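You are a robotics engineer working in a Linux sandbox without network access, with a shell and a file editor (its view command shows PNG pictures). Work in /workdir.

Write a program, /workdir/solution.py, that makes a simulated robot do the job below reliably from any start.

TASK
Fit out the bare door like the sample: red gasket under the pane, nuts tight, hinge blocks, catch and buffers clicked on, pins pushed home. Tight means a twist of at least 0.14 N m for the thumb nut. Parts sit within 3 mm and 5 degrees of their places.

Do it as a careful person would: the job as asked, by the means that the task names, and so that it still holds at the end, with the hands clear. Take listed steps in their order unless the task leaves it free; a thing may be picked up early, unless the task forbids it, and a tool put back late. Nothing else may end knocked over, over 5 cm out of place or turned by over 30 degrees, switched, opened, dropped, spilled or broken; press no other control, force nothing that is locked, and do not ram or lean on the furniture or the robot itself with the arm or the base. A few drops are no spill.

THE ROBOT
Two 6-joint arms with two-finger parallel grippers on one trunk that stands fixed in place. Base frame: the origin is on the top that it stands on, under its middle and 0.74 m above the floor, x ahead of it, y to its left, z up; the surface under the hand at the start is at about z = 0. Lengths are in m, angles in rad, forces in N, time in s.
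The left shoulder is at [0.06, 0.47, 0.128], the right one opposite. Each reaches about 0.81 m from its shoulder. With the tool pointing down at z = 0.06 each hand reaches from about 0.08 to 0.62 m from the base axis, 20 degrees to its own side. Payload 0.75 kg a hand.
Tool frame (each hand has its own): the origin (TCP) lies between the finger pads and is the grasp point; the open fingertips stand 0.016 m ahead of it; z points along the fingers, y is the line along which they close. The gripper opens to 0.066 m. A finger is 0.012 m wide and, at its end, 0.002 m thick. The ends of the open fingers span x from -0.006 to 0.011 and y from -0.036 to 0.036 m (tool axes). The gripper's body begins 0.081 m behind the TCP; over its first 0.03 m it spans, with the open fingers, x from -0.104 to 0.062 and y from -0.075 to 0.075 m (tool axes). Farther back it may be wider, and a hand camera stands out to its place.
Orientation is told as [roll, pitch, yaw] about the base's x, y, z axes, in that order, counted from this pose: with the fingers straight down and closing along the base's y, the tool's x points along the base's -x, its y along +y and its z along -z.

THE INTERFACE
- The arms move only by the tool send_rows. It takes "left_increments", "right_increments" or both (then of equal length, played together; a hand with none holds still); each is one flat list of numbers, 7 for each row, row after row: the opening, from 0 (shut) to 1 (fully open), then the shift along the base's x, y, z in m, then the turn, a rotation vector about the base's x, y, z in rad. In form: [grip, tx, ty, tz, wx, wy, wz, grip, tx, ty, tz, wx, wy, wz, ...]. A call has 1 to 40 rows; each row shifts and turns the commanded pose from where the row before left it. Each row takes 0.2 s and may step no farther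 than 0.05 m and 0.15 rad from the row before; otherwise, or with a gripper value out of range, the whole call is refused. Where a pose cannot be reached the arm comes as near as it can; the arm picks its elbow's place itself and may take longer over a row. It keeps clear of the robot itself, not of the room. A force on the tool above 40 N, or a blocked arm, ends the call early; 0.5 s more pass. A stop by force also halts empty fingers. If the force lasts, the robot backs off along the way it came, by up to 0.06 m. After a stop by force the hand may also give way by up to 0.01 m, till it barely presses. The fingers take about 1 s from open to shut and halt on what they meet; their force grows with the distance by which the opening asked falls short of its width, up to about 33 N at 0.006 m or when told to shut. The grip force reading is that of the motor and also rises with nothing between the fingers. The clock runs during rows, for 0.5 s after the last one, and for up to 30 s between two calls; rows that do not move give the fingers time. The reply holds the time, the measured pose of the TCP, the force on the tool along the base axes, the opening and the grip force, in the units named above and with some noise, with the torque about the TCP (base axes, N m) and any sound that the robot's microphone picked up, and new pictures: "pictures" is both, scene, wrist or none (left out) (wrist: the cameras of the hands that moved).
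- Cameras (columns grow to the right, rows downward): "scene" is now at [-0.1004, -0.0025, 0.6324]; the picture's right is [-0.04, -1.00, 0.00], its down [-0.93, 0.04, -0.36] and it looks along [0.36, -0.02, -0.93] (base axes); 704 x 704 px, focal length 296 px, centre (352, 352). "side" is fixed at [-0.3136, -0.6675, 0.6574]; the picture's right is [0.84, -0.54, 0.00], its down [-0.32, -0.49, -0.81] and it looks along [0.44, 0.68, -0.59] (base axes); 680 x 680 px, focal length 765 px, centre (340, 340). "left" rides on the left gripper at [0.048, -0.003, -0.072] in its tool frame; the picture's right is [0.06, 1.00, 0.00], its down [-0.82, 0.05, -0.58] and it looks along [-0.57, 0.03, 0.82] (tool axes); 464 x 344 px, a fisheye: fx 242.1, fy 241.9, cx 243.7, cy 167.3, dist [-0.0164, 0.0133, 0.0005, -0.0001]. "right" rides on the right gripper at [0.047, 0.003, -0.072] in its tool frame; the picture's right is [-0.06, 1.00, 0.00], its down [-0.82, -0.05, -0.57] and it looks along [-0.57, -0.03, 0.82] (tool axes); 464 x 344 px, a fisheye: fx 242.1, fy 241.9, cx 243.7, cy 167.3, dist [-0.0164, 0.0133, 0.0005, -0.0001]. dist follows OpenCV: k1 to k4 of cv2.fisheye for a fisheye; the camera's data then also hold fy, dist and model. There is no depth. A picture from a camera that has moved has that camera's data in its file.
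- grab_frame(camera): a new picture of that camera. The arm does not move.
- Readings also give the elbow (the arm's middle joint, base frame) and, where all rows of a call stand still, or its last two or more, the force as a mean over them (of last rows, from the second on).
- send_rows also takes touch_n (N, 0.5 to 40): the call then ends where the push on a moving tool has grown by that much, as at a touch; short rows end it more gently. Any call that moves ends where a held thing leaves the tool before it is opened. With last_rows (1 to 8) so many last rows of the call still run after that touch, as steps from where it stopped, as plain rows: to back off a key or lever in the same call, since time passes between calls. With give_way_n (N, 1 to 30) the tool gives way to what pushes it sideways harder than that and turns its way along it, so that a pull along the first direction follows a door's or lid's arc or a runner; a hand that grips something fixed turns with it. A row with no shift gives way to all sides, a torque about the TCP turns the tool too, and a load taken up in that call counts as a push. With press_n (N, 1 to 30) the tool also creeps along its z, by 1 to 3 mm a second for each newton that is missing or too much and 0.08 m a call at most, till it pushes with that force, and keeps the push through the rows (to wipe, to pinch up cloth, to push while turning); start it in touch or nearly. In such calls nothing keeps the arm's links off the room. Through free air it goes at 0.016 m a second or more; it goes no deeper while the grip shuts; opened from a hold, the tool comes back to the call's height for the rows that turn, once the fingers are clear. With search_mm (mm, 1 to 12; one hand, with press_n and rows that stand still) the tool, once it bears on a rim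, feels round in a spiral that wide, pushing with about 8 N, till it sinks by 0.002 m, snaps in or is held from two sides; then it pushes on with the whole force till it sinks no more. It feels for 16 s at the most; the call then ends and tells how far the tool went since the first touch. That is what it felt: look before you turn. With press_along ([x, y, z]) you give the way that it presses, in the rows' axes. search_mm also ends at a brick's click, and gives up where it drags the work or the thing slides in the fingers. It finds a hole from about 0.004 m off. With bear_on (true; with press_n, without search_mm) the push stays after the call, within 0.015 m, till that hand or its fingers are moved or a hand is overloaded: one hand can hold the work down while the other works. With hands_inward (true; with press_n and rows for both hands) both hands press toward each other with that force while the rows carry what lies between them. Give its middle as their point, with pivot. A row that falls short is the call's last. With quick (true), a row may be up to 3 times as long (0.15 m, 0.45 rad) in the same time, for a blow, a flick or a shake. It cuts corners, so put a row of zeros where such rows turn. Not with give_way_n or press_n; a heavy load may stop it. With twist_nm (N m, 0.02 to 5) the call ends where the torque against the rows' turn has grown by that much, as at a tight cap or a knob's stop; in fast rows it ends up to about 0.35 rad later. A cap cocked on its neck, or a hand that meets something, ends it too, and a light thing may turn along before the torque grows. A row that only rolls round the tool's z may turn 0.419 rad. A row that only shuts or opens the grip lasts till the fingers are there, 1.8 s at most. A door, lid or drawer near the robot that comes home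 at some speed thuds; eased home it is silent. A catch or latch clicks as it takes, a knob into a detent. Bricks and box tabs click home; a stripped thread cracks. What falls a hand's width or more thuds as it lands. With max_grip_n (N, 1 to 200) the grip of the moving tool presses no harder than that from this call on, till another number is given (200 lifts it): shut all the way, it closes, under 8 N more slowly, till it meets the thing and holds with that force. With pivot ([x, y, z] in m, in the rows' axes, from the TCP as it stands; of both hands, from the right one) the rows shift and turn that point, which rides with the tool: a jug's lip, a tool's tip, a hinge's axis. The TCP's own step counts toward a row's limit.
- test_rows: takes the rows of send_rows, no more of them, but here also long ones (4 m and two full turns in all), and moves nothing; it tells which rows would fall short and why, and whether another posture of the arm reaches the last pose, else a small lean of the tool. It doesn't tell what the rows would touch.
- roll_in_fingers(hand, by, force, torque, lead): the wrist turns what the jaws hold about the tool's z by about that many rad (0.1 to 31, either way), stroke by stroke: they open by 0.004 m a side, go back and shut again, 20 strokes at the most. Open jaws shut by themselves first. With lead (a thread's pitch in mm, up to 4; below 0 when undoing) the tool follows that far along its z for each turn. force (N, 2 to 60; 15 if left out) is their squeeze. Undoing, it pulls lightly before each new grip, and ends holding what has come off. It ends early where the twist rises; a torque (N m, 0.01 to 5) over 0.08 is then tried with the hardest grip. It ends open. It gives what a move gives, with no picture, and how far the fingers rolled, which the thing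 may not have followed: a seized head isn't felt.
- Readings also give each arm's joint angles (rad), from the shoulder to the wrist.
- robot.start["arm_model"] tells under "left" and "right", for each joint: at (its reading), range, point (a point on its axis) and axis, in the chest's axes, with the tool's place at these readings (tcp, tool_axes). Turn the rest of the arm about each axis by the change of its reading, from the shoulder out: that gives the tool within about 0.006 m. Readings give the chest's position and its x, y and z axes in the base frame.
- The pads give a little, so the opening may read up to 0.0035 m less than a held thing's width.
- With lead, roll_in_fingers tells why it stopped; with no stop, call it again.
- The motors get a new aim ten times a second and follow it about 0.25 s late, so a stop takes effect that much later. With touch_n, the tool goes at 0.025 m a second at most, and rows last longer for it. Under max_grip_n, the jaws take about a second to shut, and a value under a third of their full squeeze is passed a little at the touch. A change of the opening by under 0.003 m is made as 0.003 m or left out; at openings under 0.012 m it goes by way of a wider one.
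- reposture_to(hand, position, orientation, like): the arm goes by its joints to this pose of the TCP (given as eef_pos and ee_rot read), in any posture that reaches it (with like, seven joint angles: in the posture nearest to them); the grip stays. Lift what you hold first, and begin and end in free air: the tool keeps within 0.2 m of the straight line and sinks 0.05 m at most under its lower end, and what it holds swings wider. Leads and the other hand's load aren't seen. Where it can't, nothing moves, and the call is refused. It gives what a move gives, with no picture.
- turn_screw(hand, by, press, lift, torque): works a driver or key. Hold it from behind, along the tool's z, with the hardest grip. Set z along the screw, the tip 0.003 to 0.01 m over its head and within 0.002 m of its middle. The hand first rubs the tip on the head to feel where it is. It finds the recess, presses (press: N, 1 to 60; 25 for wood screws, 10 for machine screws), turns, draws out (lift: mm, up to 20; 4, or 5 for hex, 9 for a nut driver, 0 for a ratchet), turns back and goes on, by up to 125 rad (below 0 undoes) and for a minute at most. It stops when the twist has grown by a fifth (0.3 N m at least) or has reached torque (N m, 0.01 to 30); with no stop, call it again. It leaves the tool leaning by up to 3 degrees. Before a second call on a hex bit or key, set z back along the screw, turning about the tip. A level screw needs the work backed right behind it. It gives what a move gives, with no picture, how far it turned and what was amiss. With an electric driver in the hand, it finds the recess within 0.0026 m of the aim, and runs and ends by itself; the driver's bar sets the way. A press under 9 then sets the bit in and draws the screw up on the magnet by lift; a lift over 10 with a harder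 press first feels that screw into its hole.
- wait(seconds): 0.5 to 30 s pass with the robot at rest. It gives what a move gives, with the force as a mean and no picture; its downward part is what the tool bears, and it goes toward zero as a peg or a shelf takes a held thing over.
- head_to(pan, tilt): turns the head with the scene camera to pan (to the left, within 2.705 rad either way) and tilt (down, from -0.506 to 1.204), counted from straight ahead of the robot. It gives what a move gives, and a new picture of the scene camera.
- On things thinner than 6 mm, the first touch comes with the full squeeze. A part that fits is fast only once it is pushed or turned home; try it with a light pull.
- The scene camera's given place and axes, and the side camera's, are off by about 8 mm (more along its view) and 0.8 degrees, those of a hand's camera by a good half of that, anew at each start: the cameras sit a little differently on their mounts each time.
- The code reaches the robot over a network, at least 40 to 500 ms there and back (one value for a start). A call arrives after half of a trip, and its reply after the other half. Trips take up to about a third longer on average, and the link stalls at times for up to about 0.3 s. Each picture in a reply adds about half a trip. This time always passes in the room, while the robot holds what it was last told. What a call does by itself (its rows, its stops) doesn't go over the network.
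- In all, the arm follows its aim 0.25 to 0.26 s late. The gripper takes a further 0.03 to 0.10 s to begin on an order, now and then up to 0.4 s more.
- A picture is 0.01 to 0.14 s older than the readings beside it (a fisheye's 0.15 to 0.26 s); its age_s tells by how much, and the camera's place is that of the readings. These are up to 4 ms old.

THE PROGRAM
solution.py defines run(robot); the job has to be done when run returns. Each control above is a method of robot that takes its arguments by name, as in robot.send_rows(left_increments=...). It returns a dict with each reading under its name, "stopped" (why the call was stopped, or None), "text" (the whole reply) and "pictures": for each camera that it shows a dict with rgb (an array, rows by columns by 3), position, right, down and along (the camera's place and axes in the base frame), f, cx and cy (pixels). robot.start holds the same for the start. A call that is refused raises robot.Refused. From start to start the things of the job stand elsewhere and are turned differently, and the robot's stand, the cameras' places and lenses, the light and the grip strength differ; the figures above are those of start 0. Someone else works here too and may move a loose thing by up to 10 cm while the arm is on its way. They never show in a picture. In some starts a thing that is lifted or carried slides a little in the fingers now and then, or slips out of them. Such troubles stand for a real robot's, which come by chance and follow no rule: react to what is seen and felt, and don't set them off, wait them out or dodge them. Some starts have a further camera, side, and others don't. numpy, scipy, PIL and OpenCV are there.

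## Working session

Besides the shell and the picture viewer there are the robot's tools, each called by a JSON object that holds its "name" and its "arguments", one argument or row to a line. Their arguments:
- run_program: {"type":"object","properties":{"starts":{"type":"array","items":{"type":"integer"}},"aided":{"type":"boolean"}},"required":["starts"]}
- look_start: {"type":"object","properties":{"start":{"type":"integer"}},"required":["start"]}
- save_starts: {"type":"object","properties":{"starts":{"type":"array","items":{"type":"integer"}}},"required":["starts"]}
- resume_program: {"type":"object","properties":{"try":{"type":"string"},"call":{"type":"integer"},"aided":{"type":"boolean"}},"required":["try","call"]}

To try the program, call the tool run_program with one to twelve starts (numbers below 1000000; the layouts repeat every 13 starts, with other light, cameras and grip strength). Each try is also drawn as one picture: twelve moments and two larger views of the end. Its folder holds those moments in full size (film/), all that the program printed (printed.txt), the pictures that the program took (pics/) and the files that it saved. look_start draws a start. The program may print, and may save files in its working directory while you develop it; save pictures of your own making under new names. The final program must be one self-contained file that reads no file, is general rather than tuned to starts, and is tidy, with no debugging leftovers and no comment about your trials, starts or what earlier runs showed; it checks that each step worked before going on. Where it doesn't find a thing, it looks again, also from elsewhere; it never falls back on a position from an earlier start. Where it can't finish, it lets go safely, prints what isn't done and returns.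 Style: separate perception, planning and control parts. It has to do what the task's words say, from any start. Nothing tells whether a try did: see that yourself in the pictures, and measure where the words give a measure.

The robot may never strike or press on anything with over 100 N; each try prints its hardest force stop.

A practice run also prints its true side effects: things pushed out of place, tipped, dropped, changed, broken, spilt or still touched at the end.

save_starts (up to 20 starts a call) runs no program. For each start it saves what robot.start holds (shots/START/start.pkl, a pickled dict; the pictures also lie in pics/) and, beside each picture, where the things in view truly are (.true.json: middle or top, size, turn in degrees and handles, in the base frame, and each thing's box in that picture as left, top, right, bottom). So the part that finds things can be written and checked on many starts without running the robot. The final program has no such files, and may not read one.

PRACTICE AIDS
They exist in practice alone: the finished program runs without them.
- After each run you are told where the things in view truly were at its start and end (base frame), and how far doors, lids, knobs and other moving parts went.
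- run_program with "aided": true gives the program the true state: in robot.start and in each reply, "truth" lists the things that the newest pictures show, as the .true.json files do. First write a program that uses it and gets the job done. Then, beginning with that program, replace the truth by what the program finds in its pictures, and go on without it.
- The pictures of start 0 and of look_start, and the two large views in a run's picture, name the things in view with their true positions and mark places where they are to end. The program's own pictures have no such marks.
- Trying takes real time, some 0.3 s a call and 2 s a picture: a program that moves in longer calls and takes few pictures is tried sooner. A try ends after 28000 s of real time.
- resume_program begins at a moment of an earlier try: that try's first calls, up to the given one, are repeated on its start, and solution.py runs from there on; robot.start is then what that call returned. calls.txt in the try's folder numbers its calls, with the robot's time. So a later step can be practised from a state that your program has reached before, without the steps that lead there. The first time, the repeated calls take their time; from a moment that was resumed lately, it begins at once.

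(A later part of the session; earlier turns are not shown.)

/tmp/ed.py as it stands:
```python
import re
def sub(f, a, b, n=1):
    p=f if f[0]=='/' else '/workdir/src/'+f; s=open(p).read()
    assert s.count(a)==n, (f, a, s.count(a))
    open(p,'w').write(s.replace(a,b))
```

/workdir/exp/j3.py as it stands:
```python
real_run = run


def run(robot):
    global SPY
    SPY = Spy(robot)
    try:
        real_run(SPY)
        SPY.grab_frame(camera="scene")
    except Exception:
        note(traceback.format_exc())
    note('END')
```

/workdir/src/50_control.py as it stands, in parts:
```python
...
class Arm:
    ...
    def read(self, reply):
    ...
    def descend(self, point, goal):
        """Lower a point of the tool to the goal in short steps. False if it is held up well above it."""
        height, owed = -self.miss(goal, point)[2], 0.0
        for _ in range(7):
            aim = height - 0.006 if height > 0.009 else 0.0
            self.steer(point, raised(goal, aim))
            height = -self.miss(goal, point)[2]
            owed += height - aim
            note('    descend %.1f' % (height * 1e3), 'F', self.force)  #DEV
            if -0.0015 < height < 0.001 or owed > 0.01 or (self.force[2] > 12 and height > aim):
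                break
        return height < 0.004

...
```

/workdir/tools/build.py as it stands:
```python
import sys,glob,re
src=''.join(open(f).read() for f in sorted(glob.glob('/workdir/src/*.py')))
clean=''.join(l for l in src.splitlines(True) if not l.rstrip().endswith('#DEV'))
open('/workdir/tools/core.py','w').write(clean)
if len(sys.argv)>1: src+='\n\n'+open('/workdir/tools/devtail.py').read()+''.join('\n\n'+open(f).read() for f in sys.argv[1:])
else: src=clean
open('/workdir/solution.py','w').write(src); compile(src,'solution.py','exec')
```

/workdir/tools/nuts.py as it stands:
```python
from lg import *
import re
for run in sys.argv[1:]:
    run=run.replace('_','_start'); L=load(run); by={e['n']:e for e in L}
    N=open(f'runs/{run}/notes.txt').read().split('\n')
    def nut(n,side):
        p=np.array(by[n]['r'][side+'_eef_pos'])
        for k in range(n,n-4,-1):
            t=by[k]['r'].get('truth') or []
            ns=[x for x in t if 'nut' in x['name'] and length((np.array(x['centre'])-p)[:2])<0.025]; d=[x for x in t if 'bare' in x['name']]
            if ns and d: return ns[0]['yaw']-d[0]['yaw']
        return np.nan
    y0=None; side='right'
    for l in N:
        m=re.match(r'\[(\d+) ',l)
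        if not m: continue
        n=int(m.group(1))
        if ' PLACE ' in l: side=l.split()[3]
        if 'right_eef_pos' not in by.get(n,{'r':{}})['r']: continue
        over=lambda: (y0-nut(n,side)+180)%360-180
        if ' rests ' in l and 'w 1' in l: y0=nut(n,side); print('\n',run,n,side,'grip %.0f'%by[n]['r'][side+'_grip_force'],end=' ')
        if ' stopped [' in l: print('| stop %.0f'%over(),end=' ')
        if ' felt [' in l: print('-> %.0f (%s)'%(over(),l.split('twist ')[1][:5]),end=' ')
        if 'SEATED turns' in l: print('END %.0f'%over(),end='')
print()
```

View /workdir/view/a.png

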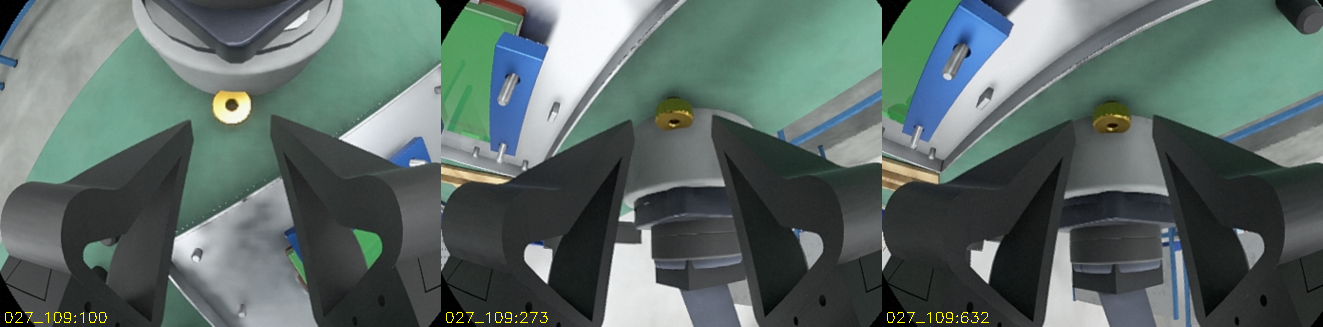

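```bash
cd /workdir; cat > /tmp/e1.py <<'EOF'
exec(open('/tmp/ed.py').read())
sub('50_control.py', """            if -0.0015 < height < 0.001 or owed > 0.01 or (self.force[2] > 12 and height > aim):
                break
""", """            held_up = height > aim and self.force[2] > (5 if owed > 0.01 else 12)
            if -0.0015 < height < 0.001 or held_up or owed > 0.02:
                break
""")
EOF
python3 /tmp/e1.py; python3 tools/build.py exp/j3.py; cp -r src old/src_028
```

```text
(no output)
```

{"name": "run_program", "arguments": {
  "starts": [112,113,114,115,116,117,118,119,120,121,122,123]
}}

```text
start 112: the program ran to its end; ended at 1749 s after 1077 calls; force stops 0; side effects: none; picture: runs/028_start112/film.png
truly, at the start (base frame, m): bare housing door middle [0.201, 0.033, 0.016], turned -122.0 degrees; window gasket middle [0.194, 0.303, 0.018], turned -108.0 degrees; laser window pane middle [0.273, 0.277, 0.019], turned -108.0 degrees; glazing bar middle [0.01, 0.211, 0.004], turned -107.0 degrees; glazing bar middle [0.077, 0.305, 0.004], turned -102.0 degrees; hinge pin middle [0.258, -0.259, 0.02], turned 86.0 degrees; hinge pin middle [0.296, -0.276, 0.02], turned 74.0 degrees; thumb nut middle [0.022, -0.103, 0.007], turned -103.0 degrees; thumb nut middle [0.119, -0.151, 0.007], turned -70.0 degrees; thumb nut middle [0.033, -0.255, 0.007], turned -81.0 degrees; thumb nut middle [0.016, -0.294, 0.007], turned -91.0 degrees; hinge block middle [0.153, -0.22, 0.016], turned -57.0 degrees; hinge block middle [0.171, -0.275, 0.016], turned -67.0 degrees; magnetic catch middle [0.183, -0.348, 0.009], turned -64.0 degrees; rubber buffer middle [0.192, -0.171, 0.009], turned -74.0 degrees; rubber buffer middle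 [-0.017, -0.18, 0.009], turned -113.0 degrees
truly, at the end (base frame, m): bare housing door middle [0.192, 0.008, 0.016], turned -121.0 degrees; window gasket middle [0.192, 0.008, 0.004], turned -121.0 degrees; laser window pane middle [0.192, 0.009, 0.009], turned -121.0 degrees; glazing bar middle [0.219, -0.007, 0.016], turned -121.0 degrees; glazing bar middle [0.165, 0.024, 0.016], turned -121.0 degrees; hinge pin middle [0.287, 0.066, 0.026], turned 149.0 degrees; hinge pin middle [0.185, -0.103, 0.026], turned -31.0 degrees; thumb nut middle [0.237, 0.023, 0.027], turned 163.0 degrees; thumb nut middle [0.147, -0.007, 0.027], turned -55.0 degrees; thumb nut middle [0.2, -0.039, 0.027], turned 14.0 degrees; thumb nut middle [0.184, 0.055, 0.027], turned -100.0 degrees; hinge block middle [0.186, -0.103, 0.018], turned -121.0 degrees; hinge block middle [0.287, 0.065, 0.018], turned 59.0 degrees; magnetic catch middle [0.143, 0.037, 0.011], turned 59.0 degrees; rubber buffer middle [0.245, 0.097, 0.011], turned 47.0 degrees; rubber buffer middle [0.094, -0.054, 0.011], turned -22.0 degrees
The door is fitted out.

start 113: the program ran to its end; ended at 1605 s after 871 calls; force stops 0; side effects: none; picture: runs/028_start113/film.png
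truly, at the start (base frame, m): bare housing door middle [0.194, 0.028, 0.016], turned -82.0 degrees; window gasket middle [0.218, 0.357, 0.018], turned -97.0 degrees; laser window pane middle [0.302, 0.347, 0.019], turned -97.0 degrees; glazing bar middle [-0.017, 0.337, 0.004], turned -96.0 degrees; glazing bar middle [0.068, 0.259, 0.004], turned -60.0 degrees; hinge pin middle [0.277, -0.197, 0.02], turned 89.0 degrees; hinge pin middle [0.315, -0.211, 0.02], turned 77.0 degrees; thumb nut middle [0.043, -0.085, 0.007], turned -72.0 degrees; thumb nut middle [0.029, -0.158, 0.007], turned -73.0 degrees; thumb nut middle [0.008, -0.213, 0.007], turned -117.0 degrees; thumb nut middle [0.032, -0.255, 0.007], turned -84.0 degrees; hinge block middle [0.147, -0.147, 0.016], turned -105.0 degrees; hinge block middle [0.173, -0.195, 0.016], turned -98.0 degrees; magnetic catch middle [0.263, -0.339, 0.009], turned -59.0 degrees; rubber buffer middle [-0.005, -0.091, 0.009], turned -122.0 degrees; rubber buffer middle [0.091, -0.156, 0.009], turned -101.0 degrees
truly, at the end (base frame, m): bare housing door middle [0.188, 0.018, 0.016], turned -84.0 degrees; window gasket middle [0.188, 0.018, 0.004], turned -84.0 degrees; laser window pane middle [0.188, 0.018, 0.009], turned -84.0 degrees; glazing bar middle [0.219, 0.022, 0.016], turned -84.0 degrees; glazing bar middle [0.158, 0.014, 0.016], turned -84.0 degrees; hinge pin middle [0.23, 0.122, 0.026], turned -175.0 degrees; hinge pin middle [0.25, -0.075, 0.026], turned 6.0 degrees; thumb nut middle [0.153, 0.051, 0.027], turned 58.0 degrees; thumb nut middle [0.215, 0.057, 0.027], turned 95.0 degrees; thumb nut middle [0.161, -0.021, 0.027], turned -142.0 degrees; thumb nut middle [0.223, -0.015, 0.027], turned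 -1.0 degrees; hinge block middle [0.25, -0.074, 0.018], turned -84.0 degrees; hinge block middle [0.23, 0.121, 0.018], turned -84.0 degrees; magnetic catch middle [0.131, 0.012, 0.011], turned -84.0 degrees; rubber buffer middle [0.126, 0.116, 0.011], turned 173.0 degrees; rubber buffer middle [0.147, -0.091, 0.011], turned -44.0 degrees
The door is fitted out.

start 114: the program ran to its end; ended at 1489 s after 977 calls; force stops 0; side effects: none; picture: runs/028_start114/film.png
truly, at the start (base frame, m): bare housing door middle [0.184, 0.044, 0.016], turned -115.0 degrees; window gasket middle [0.205, 0.355, 0.018], turned -83.0 degrees; laser window pane middle [0.288, 0.366, 0.019], turned -83.0 degrees; glazing bar middle [-0.008, 0.319, 0.004], turned -92.0 degrees; glazing bar middle [0.083, 0.285, 0.004], turned -50.0 degrees; hinge pin middle [0.246, -0.182, 0.02], turned 123.0 degrees; hinge pin middle [0.286, -0.173, 0.02], turned 111.0 degrees; thumb nut middle [0.038, -0.145, 0.007], turned -95.0 degrees; thumb nut middle [0.006, -0.191, 0.007], turned -92.0 degrees; thumb nut middle [0.055, -0.247, 0.007], turned -55.0 degrees; thumb nut middle [0.029, -0.291, 0.007], turned -106.0 degrees; hinge block middle [0.177, -0.163, 0.016], turned -85.0 degrees; hinge block middle [0.163, -0.227, 0.016], turned -112.0 degrees; magnetic catch middle [0.275, -0.313, 0.009], turned -65.0 degrees; rubber buffer middle [-0.004, -0.121, 0.009], turned -57.0 degrees; rubber buffer middle [0.116, -0.158, 0.009], turned -114.0 degrees
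truly, at the end (base frame, m): bare housing door middle [0.183, 0.034, 0.016], turned -116.0 degrees; window gasket middle [0.183, 0.034, 0.004], turned -116.0 degrees; laser window pane middle [0.183, 0.034, 0.009], turned -116.0 degrees; glazing bar middle [0.155, 0.047, 0.016], turned -117.0 degrees; glazing bar middle [0.21, 0.02, 0.016], turned -117.0 degrees; hinge pin middle [0.246, -0.182, 0.02], turned 123.0 degrees; hinge pin middle [0.286, -0.173, 0.02], turned 111.0 degrees; thumb nut middle [0.139, 0.016, 0.027], turned -98.0 degrees; thumb nut middle [0.226, 0.053, 0.027], turned -165.0 degrees; thumb nut middle [0.194, -0.012, 0.027], turned 34.0 degrees; thumb nut middle [0.191, -0.061, 0.012], turned 63.0 degrees; hinge block middle [0.177, -0.163, 0.016], turned -85.0 degrees; hinge block middle [0.163, -0.227, 0.016], turned -112.0 degrees; magnetic catch middle [0.275, -0.313, 0.009], turned -65.0 degrees; rubber buffer middle [-0.004, -0.121, 0.009], turned -57.0 degrees; rubber buffer middle [0.116, -0.158, 0.009], turned -114.0 degrees
The thumb nut at (36, 31) mm on the door: the fingers miss it.
The thumb nut at (36, 31) mm on the door: it is not on its stud.
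The thumb nut at (36, 31) mm on the door: the thumb nut is not where it was seen.
The thumb nut at (-36, -31) mm on the door: no loose thumb nut is to be found.
The thumb nut at (-36, -31) mm on the door: no loose thumb nut is to be found.
The thumb nut at (-36, -31) mm on the door: no loose thumb nut is to be found.
The thumb nut at (-36, -31) mm on the door: no loose thumb nut is to be found.
The thumb nut at (-36, -31) mm on the door: no loose thumb nut is to be found.
The thumb nut at (-36, -31) mm on the door: no loose thumb nut is to be found.
The thumb nut at (-36, -31) mm on the door: no loose thumb nut is to be found.
The thumb nut at (-36, -31) mm on the door: no loose thumb nut is to be found.
The thumb nut at (-36, -31) mm on the door: no loose thumb nut is to be found.
The thumb nut at (-36, -31) mm on the door: no loose thumb nut is to be found.
The thumb nut at (-36, -31) mm on the door: no loose thumb nut is to be found.
The thumb nut at (-36, -31) mm on the door: no loose thumb nut is to be found.
The thumb nut at (-36, -31) mm on the door: no loose thumb nut is to be found.
The thumb nut at (-36, -31) mm on the door: no loose thumb nut is to be found.
Stopped: the thumb nut at (-36, -31) mm on the door could not be fitted.
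Not done: thumb nut at (-36, -31) mm on the door; hinge block at (-98, 52) mm on the door; hinge block at (98, 52) mm on the door; catch at (0, -57) mm on the door; buffer at (104, 0) mm on the door; buffer at (104, -52) mm on the door; buffer at (-104, 0) mm on the door; buffer at (-104, -52) mm on the door; hinge pin at (-80, 52) mm on the door; hinge pin at (80, 52) mm on the door

start 115: the program ran to its end; ended at 1662 s after 900 calls; force stops 0; side effects: none; picture: runs/028_start115/film.png
truly, at the start (base frame, m): bare housing door middle [0.166, 0.041, 0.016], turned -73.0 degrees; window gasket middle [0.195, 0.307, 0.018], turned -61.0 degrees; laser window pane middle [0.269, 0.348, 0.019], turned -61.0 degrees; glazing bar middle [-0.008, 0.219, 0.004], turned -86.0 degrees; glazing bar middle [0.051, 0.32, 0.004], turned -106.0 degrees; hinge pin middle [0.247, -0.197, 0.02], turned 106.0 degrees; hinge pin middle [0.288, -0.2, 0.02], turned 94.0 degrees; thumb nut middle [-0.016, -0.152, 0.007], turned -109.0 degrees; thumb nut middle [0.049, -0.13, 0.007], turned -111.0 degrees; thumb nut middle [0.027, -0.219, 0.007], turned -93.0 degrees; thumb nut middle [-0.012, -0.25, 0.007], turned -73.0 degrees; hinge block middle [0.132, -0.176, 0.016], turned -104.0 degrees; hinge block middle [0.185, -0.136, 0.016], turned -116.0 degrees; magnetic catch middle [0.036, -0.313, 0.009], turned -65.0 degrees; rubber buffer middle [0.177, -0.2, 0.009], turned -124.0 degrees; rubber buffer middle [0.078, -0.186, 0.009], turned -74.0 degrees
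truly, at the end (base frame, m): bare housing door middle [0.157, 0.021, 0.016], turned -80.0 degrees; window gasket middle [0.158, 0.021, 0.004], turned -80.0 degrees; laser window pane middle [0.157, 0.021, 0.009], turned -80.0 degrees; glazing bar middle [0.127, 0.015, 0.016], turned -80.0 degrees; glazing bar middle [0.188, 0.026, 0.016], turned -81.0 degrees; hinge pin middle [0.191, 0.127, 0.026], turned 10.0 degrees; hinge pin middle [0.226, -0.068, 0.026], turned 10.0 degrees; thumb nut middle [0.121, 0.051, 0.027], turned 89.0 degrees; thumb nut middle [0.133, -0.02, 0.027], turned -105.0 degrees; thumb nut middle [0.194, -0.009, 0.027], turned 3.0 degrees; thumb nut middle [0.182, 0.062, 0.027], turned 130.0 degrees; hinge block middle [0.225, -0.067, 0.018], turned -80.0 degrees; hinge block middle [0.192, 0.126, 0.018], turned -80.0 degrees; magnetic catch middle [0.101, 0.011, 0.011], turned 99.0 degrees; rubber buffer middle [0.124, -0.091, 0.011], turned -29.0 degrees; rubber buffer middle [0.088, 0.114, 0.011], turned -154.0 degrees
The door is fitted out.

start 116: the program ran to its end; ended at 2040 s after 1160 calls; force stops 0; side effects: none; picture: runs/028_start116/film.png
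truly, at the start (base frame, m): bare housing door middle [0.198, 0.048, 0.016], turned -94.0 degrees; window gasket middle [0.261, 0.327, 0.018], turned -67.0 degrees; laser window pane middle [0.339, 0.36, 0.019], turned -67.0 degrees; glazing bar middle [0.127, 0.271, 0.004], turned -88.0 degrees; glazing bar middle [0.057, 0.183, 0.004], turned -72.0 degrees; hinge pin middle [0.234, -0.193, 0.02], turned 134.0 degrees; hinge pin middle [0.272, -0.176, 0.02], turned 122.0 degrees; thumb nut middle [0.081, -0.096, 0.007], turned -68.0 degrees; thumb nut middle [0.026, -0.106, 0.007], turned -104.0 degrees; thumb nut middle [0.036, -0.185, 0.007], turned -86.0 degrees; thumb nut middle [0.049, -0.336, 0.007], turned -88.0 degrees; hinge block middle [0.152, -0.194, 0.016], turned -103.0 degrees; hinge block middle [0.151, -0.24, 0.016], turned -102.0 degrees; magnetic catch middle [0.132, -0.361, 0.009], turned -71.0 degrees; rubber buffer middle [0.062, -0.058, 0.009], turned -107.0 degrees; rubber buffer middle [-0.006, -0.155, 0.009], turned -62.0 degrees
truly, at the end (base frame, m): bare housing door middle [0.187, 0.062, 0.016], turned -95.0 degrees; window gasket middle [0.187, 0.062, 0.004], turned -95.0 degrees; laser window pane middle [0.187, 0.062, 0.009], turned -95.0 degrees; glazing bar middle [0.218, 0.059, 0.016], turned -95.0 degrees; glazing bar middle [0.156, 0.064, 0.016], turned -95.0 degrees; hinge pin middle [0.247, 0.156, 0.026], turned -5.0 degrees; hinge pin middle [0.231, -0.041, 0.026], turned -5.0 degrees; thumb nut middle [0.215, 0.023, 0.027], turned 47.0 degrees; thumb nut middle [0.153, 0.029, 0.027], turned 168.0 degrees; thumb nut middle [0.221, 0.095, 0.027], turned -70.0 degrees; thumb nut middle [0.159, 0.1, 0.027], turned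 -117.0 degrees; hinge block middle [0.247, 0.155, 0.018], turned -95.0 degrees; hinge block middle [0.231, -0.04, 0.018], turned -95.0 degrees; magnetic catch middle [0.13, 0.067, 0.011], turned 85.0 degrees; rubber buffer middle [0.144, 0.17, 0.011], turned -111.0 degrees; rubber buffer middle [0.127, -0.037, 0.011], turned 172.0 degrees
The door is fitted out.

start 117: the program ran to its end; ended at 1319 s after 1004 calls; force stops 0; side effects: none; picture: runs/028_start117/film.png
truly, at the start (base frame, m): bare housing door middle [0.207, -0.029, 0.016], turned -96.0 degrees; window gasket middle [0.308, 0.232, 0.018], turned -62.0 degrees; laser window pane middle [0.382, 0.272, 0.019], turned -62.0 degrees; glazing bar middle [0.019, 0.29, 0.004], turned -99.0 degrees; glazing bar middle [0.138, 0.234, 0.004], turned -97.0 degrees; hinge pin middle [0.297, -0.264, 0.02], turned 106.0 degrees; hinge pin middle [0.339, -0.267, 0.02], turned 94.0 degrees; thumb nut middle [-0.011, -0.111, 0.007], turned -58.0 degrees; thumb nut middle [0.054, -0.254, 0.007], turned -83.0 degrees; thumb nut middle [0.057, -0.203, 0.007], turned -127.0 degrees; thumb nut middle [-0.004, -0.26, 0.007], turned -123.0 degrees; hinge block middle [0.061, -0.106, 0.016], turned -89.0 degrees; hinge block middle [0.161, -0.287, 0.016], turned -116.0 degrees; magnetic catch middle [0.141, -0.368, 0.009], turned -59.0 degrees; rubber buffer middle [0.126, -0.227, 0.009], turned -89.0 degrees; rubber buffer middle [0.102, -0.271, 0.009], turned -64.0 degrees
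truly, at the end (base frame, m): bare housing door middle [0.201, -0.039, 0.016], turned -99.0 degrees; window gasket middle [0.201, -0.039, 0.004], turned -99.0 degrees; laser window pane middle [0.202, -0.039, 0.009], turned -99.0 degrees; glazing bar middle [0.17, -0.034, 0.016], turned -99.0 degrees; glazing bar middle [0.232, -0.044, 0.016], turned -99.0 degrees; hinge pin middle [0.297, -0.264, 0.02], turned 106.0 degrees; hinge pin middle [0.339, -0.267, 0.02], turned 94.0 degrees; thumb nut middle [0.176, 0.002, 0.027], turned -88.0 degrees; thumb nut middle [0.165, -0.069, 0.027], turned -138.0 degrees; thumb nut middle [0.238, -0.008, 0.027], turned -141.0 degrees; thumb nut middle [0.226, -0.079, 0.027], turned -43.0 degrees; hinge block middle [0.268, 0.05, 0.018], turned -99.0 degrees; hinge block middle [0.237, -0.144, 0.018], turned -99.0 degrees; magnetic catch middle [0.136, -0.372, 0.009], turned -58.0 degrees; rubber buffer middle [0.126, -0.227, 0.009], turned -89.0 degrees; rubber buffer middle [0.102, -0.271, 0.009], turned -64.0 degrees
The catch at (0, -57) mm on the door: the right hand cannot get there.
The catch at (0, -57) mm on the door: the right hand cannot get there.
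The catch at (0, -57) mm on the door: the right hand cannot get there.
The catch at (0, -57) mm on the door: the right hand cannot get there.
The catch at (0, -57) mm on the door: the right hand cannot get there.
The catch at (0, -57) mm on the door: the right hand cannot get there.
The catch at (0, -57) mm on the door: the right hand cannot get there.
The catch at (0, -57) mm on the door: the right hand cannot get there.
The catch at (0, -57) mm on the door: the right hand cannot get there.
The catch at (0, -57) mm on the door: the right hand cannot get there.
The catch at (0, -57) mm on the door: the right hand cannot get there.
The catch at (0, -57) mm on the door: the right hand cannot get there.
The catch at (0, -57) mm on the door: the right hand cannot get there.
The catch at (0, -57) mm on the door: the right hand cannot get there.
Stopped: the catch at (0, -57) mm on the door could not be fitted.
Not done: catch at (0, -57) mm on the door; buffer at (104, 0) mm on the door; buffer at (104, -52) mm on the door; buffer at (-104, 0) mm on the door; buffer at (-104, -52) mm on the door; hinge pin at (-80, 52) mm on the door; hinge pin at (80, 52) mm on the door

start 118: the program ran to its end; ended at 1742 s after 1068 calls; force stops 0; side effects: none; picture: runs/028_start118/film.png
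truly, at the start (base frame, m): bare housing door middle [0.194, 0.075, 0.016], turned -111.0 degrees; window gasket middle [0.233, 0.345, 0.018], turned -91.0 degrees; laser window pane middle [0.317, 0.343, 0.019], turned -91.0 degrees; glazing bar middle [0.01, 0.279, 0.004], turned -107.0 degrees; glazing bar middle [0.124, 0.333, 0.004], turned -63.0 degrees; hinge pin middle [0.248, -0.2, 0.02], turned 70.0 degrees; hinge pin middle [0.28, -0.226, 0.02], turned 58.0 degrees; thumb nut middle [0.047, -0.167, 0.007], turned -96.0 degrees; thumb nut middle [0.049, -0.08, 0.007], turned -113.0 degrees; thumb nut middle [0.041, -0.209, 0.007], turned -115.0 degrees; thumb nut middle [0.028, -0.311, 0.007], turned -110.0 degrees; hinge block middle [0.236, -0.096, 0.016], turned -83.0 degrees; hinge block middle [0.153, -0.207, 0.016], turned -87.0 degrees; magnetic catch middle [0.149, -0.34, 0.009], turned -97.0 degrees; rubber buffer middle [0.105, -0.095, 0.009], turned -55.0 degrees; rubber buffer middle [0.092, -0.222, 0.009], turned -83.0 degrees
truly, at the end (base frame, m): bare housing door middle [0.187, 0.081, 0.016], turned -108.0 degrees; window gasket middle [0.187, 0.081, 0.004], turned -109.0 degrees; laser window pane middle [0.187, 0.082, 0.009], turned -109.0 degrees; glazing bar middle [0.217, 0.071, 0.016], turned -109.0 degrees; glazing bar middle [0.158, 0.091, 0.016], turned -109.0 degrees; hinge pin middle [0.268, 0.159, 0.026], turned 161.0 degrees; hinge pin middle [0.205, -0.029, 0.026], turned -17.0 degrees; thumb nut middle [0.228, 0.106, 0.027], turned 88.0 degrees; thumb nut middle [0.169, 0.125, 0.027], turned 176.0 degrees; thumb nut middle [0.146, 0.057, 0.029], turned 56.0 degrees; thumb nut middle [0.205, 0.037, 0.027], turned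 -168.0 degrees; hinge block middle [0.205, -0.028, 0.018], turned -108.0 degrees; hinge block middle [0.267, 0.158, 0.018], turned 71.0 degrees; magnetic catch middle [0.133, 0.099, 0.011], turned -109.0 degrees; rubber buffer middle [0.22, 0.18, 0.011], turned 15.0 degrees; rubber buffer middle [0.171, 0.196, 0.011], turned -35.0 degrees
The thumb nut at (-36, 31) mm on the door: the fingers do not get round the thumb nut.
The thumb nut at (-36, 31) mm on the door: the left hand was stopped: stopped in row 3 (left hand): the held thing left the tool; the commanded pose is now the measured one.
The door is fitted out.

start 119: the program ran to its end; ended at 1784 s after 1196 calls; force stops 0; side effects: none; picture: runs/028_start119/film.png
truly, at the start (base frame, m): bare housing door middle [0.177, 0.019, 0.016], turned -71.0 degrees; window gasket middle [0.174, 0.273, 0.018], turned -97.0 degrees; laser window pane middle [0.257, 0.262, 0.019], turned -97.0 degrees; glazing bar middle [0.005, 0.163, 0.004], turned -100.0 degrees; glazing bar middle [0.092, 0.256, 0.004], turned -95.0 degrees; hinge pin middle [0.291, -0.256, 0.02], turned 118.0 degrees; hinge pin middle [0.332, -0.25, 0.02], turned 106.0 degrees; thumb nut middle [0.03, -0.164, 0.007], turned -88.0 degrees; thumb nut middle [0.003, -0.247, 0.007], turned -105.0 degrees; thumb nut middle [0.06, -0.219, 0.007], turned -75.0 degrees; thumb nut middle [-0.013, -0.293, 0.007], turned -64.0 degrees; hinge block middle [0.202, -0.168, 0.016], turned -113.0 degrees; hinge block middle [0.216, -0.302, 0.016], turned -86.0 degrees; magnetic catch middle [0.169, -0.273, 0.009], turned -75.0 degrees; rubber buffer middle [0.018, -0.079, 0.009], turned -99.0 degrees; rubber buffer middle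 [0.122, -0.178, 0.009], turned -109.0 degrees
truly, at the end (base frame, m): bare housing door middle [0.17, 0.011, 0.016], turned -72.0 degrees; window gasket middle [0.17, 0.01, 0.004], turned -72.0 degrees; laser window pane middle [0.171, 0.011, 0.009], turned -72.0 degrees; glazing bar middle [0.2, 0.021, 0.016], turned -72.0 degrees; glazing bar middle [0.141, 0.001, 0.016], turned -72.0 degrees; hinge pin middle [0.25, -0.067, 0.026], turned 18.0 degrees; hinge pin middle [0.189, 0.121, 0.026], turned 18.0 degrees; thumb nut middle [0.189, 0.055, 0.027], turned -114.0 degrees; thumb nut middle [0.13, 0.035, 0.027], turned -118.0 degrees; thumb nut middle [0.211, -0.014, 0.027], turned 47.0 degrees; thumb nut middle [0.152, -0.033, 0.027], turned -106.0 degrees; hinge block middle [0.25, -0.066, 0.018], turned -72.0 degrees; hinge block middle [0.189, 0.12, 0.018], turned 108.0 degrees; magnetic catch middle [0.116, -0.007, 0.011], turned 108.0 degrees; rubber buffer middle [0.138, 0.11, 0.011], turned 118.0 degrees; rubber buffer middle [0.202, -0.088, 0.011], turned 166.0 degrees
The glazing bar at (0, -31) mm on the door: it does not go in.
The glazing bar at (0, -31) mm on the door: it does not go in.
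The door is fitted out.

start 120: the program ran to its end; ended at 2425 s after 1378 calls; force stops 0; side effects: none; picture: runs/028_start120/film.png
truly, at the start (base frame, m): bare housing door middle [0.185, 0.094, 0.016], turned -100.0 degrees; window gasket middle [0.264, 0.327, 0.018], turned -85.0 degrees; laser window pane middle [0.347, 0.334, 0.019], turned -85.0 degrees; glazing bar middle [0.012, 0.209, 0.004], turned -78.0 degrees; glazing bar middle [0.094, 0.311, 0.004], turned -113.0 degrees; hinge pin middle [0.355, -0.178, 0.02], turned 89.0 degrees; hinge pin middle [0.394, -0.192, 0.02], turned 77.0 degrees; thumb nut middle [-0.01, -0.096, 0.007], turned -108.0 degrees; thumb nut middle [0.047, -0.098, 0.007], turned -75.0 degrees; thumb nut middle [0.028, -0.145, 0.007], turned -57.0 degrees; thumb nut middle [0.059, -0.224, 0.007], turned -106.0 degrees; hinge block middle [0.261, -0.12, 0.016], turned -86.0 degrees; hinge block middle [0.102, -0.114, 0.016], turned -78.0 degrees; magnetic catch middle [0.153, -0.221, 0.009], turned -93.0 degrees; rubber buffer middle [0.139, -0.09, 0.009], turned -57.0 degrees; rubber buffer middle [0.082, -0.181, 0.009], turned -92.0 degrees
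truly, at the end (base frame, m): bare housing door middle [0.175, 0.097, 0.016], turned -101.0 degrees; window gasket middle [0.175, 0.096, 0.004], turned -101.0 degrees; laser window pane middle [0.175, 0.097, 0.009], turned -101.0 degrees; glazing bar middle [0.144, 0.102, 0.016], turned -101.0 degrees; glazing bar middle [0.205, 0.091, 0.016], turned -101.0 degrees; hinge pin middle [0.245, 0.184, 0.026], turned -11.0 degrees; hinge pin middle [0.207, -0.01, 0.026], turned 169.0 degrees; thumb nut middle [0.151, 0.138, 0.027], turned 77.0 degrees; thumb nut middle [0.212, 0.126, 0.027], turned -174.0 degrees; thumb nut middle [0.137, 0.067, 0.027], turned 143.0 degrees; thumb nut middle [0.198, 0.055, 0.027], turned 18.0 degrees; hinge block middle [0.207, -0.01, 0.018], turned -101.0 degrees; hinge block middle [0.244, 0.183, 0.018], turned 79.0 degrees; magnetic catch middle [0.119, 0.107, 0.011], turned -101.0 degrees; rubber buffer middle [0.104, 0.004, 0.011], turned -125.0 degrees; rubber buffer middle [0.155, -0.006, 0.011], turned -90.0 degrees
The hinge pin at (-80, 52) mm on the door: the fingers do not get round the hinge pin.
The hinge pin at (80, 52) mm on the door: no hand can bring it there.
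The hinge pin at (80, 52) mm on the door: the fingers do not get round the hinge pin.
The hinge pin at (80, 52) mm on the door: no hand can bring it there.
The hinge pin at (80, 52) mm on the door: the fingers do not get round the hinge pin.
The door is fitted out.

start 121: the program ran to its end; ended at 1831 s after 1089 calls; force stops 0; side effects: none; picture: runs/028_start121/film.png
truly, at the start (base frame, m): bare housing door middle [0.151, 0.055, 0.016], turned -98.0 degrees; window gasket middle [0.231, 0.344, 0.018], turned -115.0 degrees; laser window pane middle [0.307, 0.308, 0.019], turned -115.0 degrees; glazing bar middle [0.014, 0.3, 0.004], turned -120.0 degrees; glazing bar middle [0.092, 0.283, 0.004], turned -99.0 degrees; hinge pin middle [0.335, -0.18, 0.02], turned 64.0 degrees; hinge pin middle [0.364, -0.209, 0.02], turned 52.0 degrees; thumb nut middle [0.007, -0.105, 0.007], turned -89.0 degrees; thumb nut middle [0.053, -0.116, 0.007], turned -79.0 degrees; thumb nut middle [-0.002, -0.158, 0.007], turned -116.0 degrees; thumb nut middle [-0.007, -0.321, 0.007], turned -84.0 degrees; hinge block middle [0.293, -0.094, 0.016], turned -91.0 degrees; hinge block middle [0.191, -0.191, 0.016], turned -103.0 degrees; magnetic catch middle [0.149, -0.247, 0.009], turned -112.0 degrees; rubber buffer middle [0.033, -0.067, 0.009], turned -82.0 degrees; rubber buffer middle [0.076, -0.221, 0.009], turned -125.0 degrees
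truly, at the end (base frame, m): bare housing door middle [0.142, 0.067, 0.016], turned -96.0 degrees; window gasket middle [0.141, 0.067, 0.004], turned -96.0 degrees; laser window pane middle [0.142, 0.066, 0.009], turned -96.0 degrees; glazing bar middle [0.111, 0.07, 0.016], turned -97.0 degrees; glazing bar middle [0.173, 0.064, 0.016], turned -97.0 degrees; hinge pin middle [0.182, -0.037, 0.026], turned 174.0 degrees; hinge pin middle [0.205, 0.159, 0.026], turned 174.0 degrees; thumb nut middle [0.177, 0.099, 0.027], turned -86.0 degrees; thumb nut middle [0.115, 0.106, 0.027], turned -86.0 degrees; thumb nut middle [0.107, 0.034, 0.027], turned 12.0 degrees; thumb nut middle [0.169, 0.027, 0.027], turned 76.0 degrees; hinge block middle [0.182, -0.037, 0.018], turned -96.0 degrees; hinge block middle [0.205, 0.158, 0.018], turned 84.0 degrees; magnetic catch middle [0.085, 0.073, 0.011], turned -97.0 degrees; rubber buffer middle [0.102, 0.176, 0.011], turned -23.0 degrees; rubber buffer middle [0.13, -0.037, 0.011], turned 161.0 degrees
The door is fitted out.

start 122: the program ran to its end; ended at 1643 s after 1010 calls; force stops 0; side effects: none; picture: runs/028_start122/film.png
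truly, at the start (base frame, m): bare housing door middle [0.158, -0.026, 0.016], turned -102.0 degrees; window gasket middle [0.163, 0.233, 0.018], turned -89.0 degrees; laser window pane middle [0.247, 0.234, 0.019], turned -89.0 degrees; glazing bar middle [-0.01, 0.268, 0.004], turned -103.0 degrees; glazing bar middle [0.066, 0.194, 0.004], turned -116.0 degrees; hinge pin middle [0.239, -0.252, 0.02], turned 99.0 degrees; hinge pin middle [0.279, -0.259, 0.02], turned 87.0 degrees; thumb nut middle [0.027, -0.113, 0.007], turned -99.0 degrees; thumb nut middle [0.01, -0.215, 0.007], turned -74.0 degrees; thumb nut middle [0.046, -0.283, 0.007], turned -98.0 degrees; thumb nut middle [0.044, -0.34, 0.007], turned -54.0 degrees; hinge block middle [0.137, -0.194, 0.016], turned -62.0 degrees; hinge block middle [0.185, -0.303, 0.016], turned -100.0 degrees; magnetic catch middle [0.149, -0.367, 0.009], turned -80.0 degrees; rubber buffer middle [0.052, -0.194, 0.009], turned -73.0 degrees; rubber buffer middle [0.039, -0.149, 0.009], turned -84.0 degrees
truly, at the end (base frame, m): bare housing door middle [0.15, -0.046, 0.016], turned -107.0 degrees; window gasket middle [0.15, -0.046, 0.004], turned -107.0 degrees; laser window pane middle [0.151, -0.046, 0.009], turned -107.0 degrees; glazing bar middle [0.121, -0.036, 0.016], turned -108.0 degrees; glazing bar middle [0.18, -0.056, 0.016], turned -107.0 degrees; hinge pin middle [0.17, -0.156, 0.026], turned -18.0 degrees; hinge pin middle [0.23, 0.033, 0.026], turned -17.0 degrees; thumb nut middle [0.11, -0.071, 0.027], turned 50.0 degrees; thumb nut middle [0.132, -0.002, 0.027], turned 38.0 degrees; thumb nut middle [0.169, -0.09, 0.027], turned 7.0 degrees; thumb nut middle [0.191, -0.021, 0.027],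 turned 68.0 degrees; hinge block middle [0.171, -0.155, 0.018], turned -107.0 degrees; hinge block middle [0.229, 0.032, 0.018], turned -107.0 degrees; magnetic catch middle [0.096, -0.029, 0.011], turned 72.0 degrees; rubber buffer middle [0.182, 0.053, 0.011], turned -151.0 degrees; rubber buffer middle [0.119, -0.145, 0.011], turned -57.0 degrees
The thumb nut at (36, -31) mm on the door: the right hand was stopped: stopped in row 5 (right hand): the held thing left the tool; the commanded pose is now the measured one.
The thumb nut at (36, -31) mm on the door: the thumb nut has left the hand.
The door is fitted out.

start 123: the program ran to its end; ended at 1922 s after 1205 calls; force stops 0; side effects: none; picture: runs/028_start123/film.png
truly, at the start (base frame, m): bare housing door middle [0.199, 0.06, 0.016], turned -112.0 degrees; window gasket middle [0.289, 0.321, 0.018], turned -97.0 degrees; laser window pane middle [0.373, 0.311, 0.019], turned -97.0 degrees; glazing bar middle [0.007, 0.197, 0.004], turned -94.0 degrees; glazing bar middle [0.154, 0.271, 0.004], turned -101.0 degrees; hinge pin middle [0.349, -0.174, 0.02], turned 87.0 degrees; hinge pin middle [0.387, -0.191, 0.02], turned 75.0 degrees; thumb nut middle [-0.018, -0.175, 0.007], turned -96.0 degrees; thumb nut middle [0.052, -0.199, 0.007], turned -105.0 degrees; thumb nut middle [0.043, -0.257, 0.007], turned -116.0 degrees; thumb nut middle [-0.003, -0.351, 0.007], turned -76.0 degrees; hinge block middle [0.27, -0.173, 0.016], turned -120.0 degrees; hinge block middle [0.149, -0.12, 0.016], turned -125.0 degrees; magnetic catch middle [0.144, -0.255, 0.009], turned -76.0 degrees; rubber buffer middle [0.161, -0.181, 0.009], turned -102.0 degrees; rubber buffer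 middle [0.207, -0.184, 0.009], turned -120.0 degrees
truly, at the end (base frame, m): bare housing door middle [0.186, 0.069, 0.016], turned -111.0 degrees; window gasket middle [0.186, 0.07, 0.004], turned -111.0 degrees; laser window pane middle [0.186, 0.07, 0.009], turned -111.0 degrees; glazing bar middle [0.157, 0.08, 0.016], turned -111.0 degrees; glazing bar middle [0.215, 0.058, 0.016], turned -111.0 degrees; hinge pin middle [0.27, 0.143, 0.026], turned 159.0 degrees; hinge pin middle [0.199, -0.042, 0.026], turned 159.0 degrees; thumb nut middle [0.228, 0.092, 0.027], turned 91.0 degrees; thumb nut middle [0.17, 0.114, 0.027], turned -163.0 degrees; thumb nut middle [0.144, 0.047, 0.027], turned 15.0 degrees; thumb nut middle [0.202, 0.025, 0.027], turned 17.0 degrees; hinge block middle [0.27, 0.142, 0.018], turned 69.0 degrees; hinge block middle [0.199, -0.041, 0.018], turned -111.0 degrees; magnetic catch middle [0.133, 0.09, 0.011], turned -110.0 degrees; rubber buffer middle [0.1, -0.009, 0.011], turned 175.0 degrees; rubber buffer middle [0.223, 0.166, 0.011], turned -24.0 degrees
The door is fitted out.
```

```bash
cd /workdir; grep -n "" runs/028_start118/notes.txt | awk -F: '$0 ~ /TAKE.*thumb|PLACE.*thumb|SEATED|TROUBLE/' | cut -c1-220 | sed -n 1,40p; ./py tools/nuts.py 028_118
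```

```text
44:[60 123s]   SEATED sur 1 share 0.96 65/66 3/5 54/56 8/8 [ -0.1   0.0  -1.3 -10.2   8.0   0.7]
67:[81 154s]   SEATED sur 0 share 0.86 45/66 5/4 65/65 27/30 [-0.8 -0.4 -0.1  4.4  9.1 -4.4]
95:[106 190s]   SEATED sur 2 share 0.99 148/148 28/28 148/148 26/28 [ 0.8  0.4 -2.1 18.8 -8.6 -4.7]
120:[131 224s]   SEATED sur 0 share 1.00 136/136 28/28 135/135 [-0.0  0.6 -0.2  9.4 -3.3 -5.1]
121:[133 232s] TAKE right thumb nut [  27.0 -310.5    0.0]
129:[151 252s] PLACE right thumb nut at (36, 31) mm on the door
197:[272 460s]   SEATED turns 6.30 twists [ 156.7   96.7  313.3]
198:[272 460s] TAKE right thumb nut [  40.0 -207.0    0.0]
206:[281 472s] PLACE right thumb nut at (36, -31) mm on the door
248:[355 595s]   SEATED turns 3.57 twists [ 128.3  223.3]
249:[355 595s] TAKE right thumb nut [  46.0 -165.0    0.0]
257:[363 607s] PLACE right thumb nut at (20, 0) mm on the door
266:[373 628s] TAKE left thumb nut [ 188.8   54.1   12.0]
271:[379 640s] TROUBLE the fingers do not get round the thumb nut
272:[380 642s] TAKE left thumb nut [ 189.2   53.8   12.0]
280:[389 652s] PLACE left thumb nut at (-36, 31) mm on the door
335:[463 795s] TROUBLE the left hand was stopped: stopped in row 3 (left hand): the held thing left the tool; the commanded pose is now the measured one
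362:[545 888s]   SEATED turns 6.57 twists [ 173.3  146.7  183.3]
363:[546 893s] TAKE right thumb nut [ 48.3 -78.3   0.0]
371:[614 919s] PLACE right thumb nut at (20, 0) mm on the door
380:[627 938s] TAKE left thumb nut [ 183.6   58.7   12.0]
388:[636 954s] PLACE left thumb nut at (-36, -31) mm on the door
438:[714 1113s]   SEATED turns 6.16 twists [ 213.3]
721:[1021 1636s]   SEATED shortfall 0.5
754:[1066 1736s]   SEATED shortfall -0.5

 028_start118 163 right grip 24 | stop nan -> nan (0.157) -> nan (0.097) -> nan (0.313) END nan
 028_start118 296 right grip 25 | stop nan -> nan (0.128) -> nan (0.223) END nan
 028_start118 401 left grip 24 | stop nan -> nan (0.063) -> nan (0.173) -> nan (0.147) -> nan (0.183) END nan
 028_start118 649 left grip 24 | stop nan -> nan (0.213) END nan
```

```bash
cd /workdir; sed -n 198,249p runs/028_start118/notes.txt | cut -c1-230
```

```text
[272 460s] TAKE right thumb nut [  40.0 -207.0    0.0]
[274 464s]   locate thumb nut mat sur 0 share 1.00 9/9 1/1 1/1 9/9 6/6 10/10 8/8 8/8 [-0.0  0.1  0.0  0.0  0.0  0.0]
[275 464s]   grasp turn 210 lean 0.0 at 0 0 crowd 0.00 1
[276 466s]   locate thumb nut mat sur 0 share 1.00 8/8 5/5 8/8 8/8 10/10 6/6 [ 0.2  0.3  0.0  0.0  0.0  0.0]
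[278 469s]     descend -0.3 F [ 1.6  0.0  2.7]
[279 470s]   pinch w 18.6
[279 470s]   gripped w 18.6 miss [ 0.7 -0.3  0.4 -5.6 -2.4 -8.3] F [ 0.7 -1.0  3.7]
[280 472s]   held | sur 0 share 1.00 [-0.1  0.3 -0.3 -0.1 -0.1 -0.0] | sur 0 share 1.00 [ 0.7  0.3 -1.4 -0.1 -0.0 -0.0] w 18.6
[281 472s] PLACE right thumb nut at (36, -31) mm on the door
[283 478s]   door ok sur 1 share 0.94 17/22 45/45 75/78 [ 0.5 -0.4  0.2 -1.9 -1.8  0.1]
[283 478s]   held | sur 0 share 0.29 [-0.0 -0.0 -0.0  0.2 -0.1  0.0] | NONE  w 18.6
[284 479s]   door ok sur 0 share 0.98 6/6 46/47 76/77 [-0.3 -0.0  0.3  0.5  0.1 -0.1]
[284 479s]   held | sur 0 share 0.48 [-0.1 -0.0 -0.1  0.1 -0.3 -0.0] | sur 0 share 0.50 [ 0.6 -0.0 -1.3  0.2 -0.1 -0.0] w 18.6
[286 479s]   stroke -2.85 2.85
[288 484s]   axis error [-0.4  4.2  0.0] sway [   -0.9     7.0    -6.9     0.6    13.4 -2567.6]
[289 485s]   door ok sur 0 share 0.99 24/24 41/42 43/43 [-0.0 -0.3 -0.1 -0.5 -0.7  0.2]
[289 485s]   held | sur 0 share 0.77 [-0.1  0.0 -0.1 -0.2 -0.3 -0.0] | sur 0 share 0.77 [ 0.2  0.0 -0.7 -0.1 -0.0 -0.0] w 18.6
[293 490s]     dip 7.0: 0.45 [ 0.4  1.2  6.7] F [-0.8 -4.1  0.7]
[294 491s]     dip 7.0: 1.03 [ 0.1 -0.2 -0.5] F [-0.4 -6.5 -0.4]
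[294 491s]   enter [ 0.0  0.0] at [ 0.1  0.2  8.0] tilt [ 9.7 -0.8  3.6] F [-0.4 -6.5 -0.4]
[296 493s]    rests [-0.3 -0.3  8.9] lean [-2.0 -8.1] roll -2.84 F [-0.7 -5.6  4.9] Tz -0.050 w 18.6
[297 502s]    turned [-0.3  0.0  7.9] lean [ -4.0 -13.8] roll 2.84 F [ 0.0 -0.5  5.3] Tz 0.060 w 18.6
[301 508s]   door ok sur 0 share 0.98 32/32 36/38 55/55 [ 0.3 -0.0 -0.1 -1.0 -0.9 -2.6]
[301 508s]     centre [-0.1 -0.6 -5.4  7.7 -5.0  0.0]
[302 510s]     centre [-0.1 -0.2  1.4 14.9 -6.1 -0.5]
[303 511s]    regripped [-0.8  0.0  5.1] lean [ -8.3 -10.4] roll -2.85 F [ 0.0  1.1  4.5] Tz -0.040 w 18.6
[304 518s]    turned [-0.8 -0.2  4.5] lean [ -8.1 -14.6] roll 2.84 F [-0.1 -0.5  1.6] Tz 0.030 w 18.6
[308 525s]   door ok sur 1 share 0.98 32/32 37/39 56/56 [ 0.0 -0.0 -0.1 -1.6 -2.5  0.9]
[308 525s]     centre [ 0.6 -1.0 -7.2  4.8 -7.5  0.0]
[309 526s]     centre [-0.7 -0.8 -2.0  7.4 -1.8 -2.0]
[310 528s]     centre [-0.5 -0.3 -1.9 11.2 -3.7  1.6]
[311 529s]    regripped [ 0.1 -0.1  8.4] lean [ -4.2 -12.3] roll -2.84 F [ 0.0  1.0  3.8] Tz 0.080 w 18.8
[312 535s]    turned [ 0.1  0.1  7.7] lean [ -6.5 -14.6] roll 2.84 F [-0.6 -0.9  1.2] Tz 0.070 w 18.8
[316 542s]   door ok sur 0 share 0.98 32/32 37/39 55/56 [-0.3 -0.3 -0.1  0.0 -0.9 -1.9]
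[316 542s]     centre [-0.6 -0.3 -4.2 14.0 -2.6 -0.0]
[317 543s]     centre [ 0.2  1.8  1.0 24.9 -7.0 -4.0]
[318 544s]     centre [ 0.9 -1.3  1.0 12.5 -9.5 -1.4]
[319 545s]     centre [ 0.1  1.6  2.0 23.4 -6.1  1.3]
[321 547s]    regripped [-0.5 -0.6  4.3] lean [ -5.0 -15.0] roll -2.84 F [-0.3 -2.5 -0.4] Tz 0.020 w 18.8
[322 557s]   > send_rows STOP:stopped in row 25 (right hand): the torque grew by the amount asked; the commanded pose is now the measured one stopped in row 25 (right hand): the torque grew by the amount asked; the commanded pose 
[322 557s]    stopped [-0.5 -0.5  3.9] lean [ -2.0 -16.5] roll 1.81 F [ 0.6  2.2  0.7] Tz -0.150 w 18.8
[339 574s]    felt [ 10   5  14  14  12  11  10  11   8   6  12   8  11   5   4   4   5] twist 0.128 drag 0.065 w 18.8
[343 581s]   door ok sur 0 share 0.98 32/32 38/41 56/56 [ 0.0  0.1  0.1 -0.3  0.0  2.0]
[346 584s]     centre [ -0.9   0.5 -15.6 -22.5   7.6  -1.2]
[347 586s]     centre [  0.7  -0.2  -2.9 -14.5  -3.6   3.7]
[348 587s]     centre [-0.3  0.8  1.8 -5.2 -0.3  1.9]
[349 588s]    regripped [ 3.9 -1.3  3.4] lean [ 2.8  5.1] roll -2.85 F [-1.6 -3.5  1.4] Tz 0.180 w 20.3
[351 590s]    felt [ 34  34] twist 0.223 drag 0.065 w 20.9
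[355 595s]   door ok sur 0 share 0.99 29/29 50/51 68/69 [-0.0 -0.0  0.1 -0.6  0.3 -0.0]
[355 595s]   nut height sur 0 share 0.88 9/9 5/5 6/8 10/10 4/8 8/8 [-0.1 -0.1  0.4  0.3 -0.4 -0.0]
[355 595s]   SEATED turns 3.57 twists [ 128.3  223.3]
[355 595s] TAKE right thumb nut [  46.0 -165.0    0.0]
```

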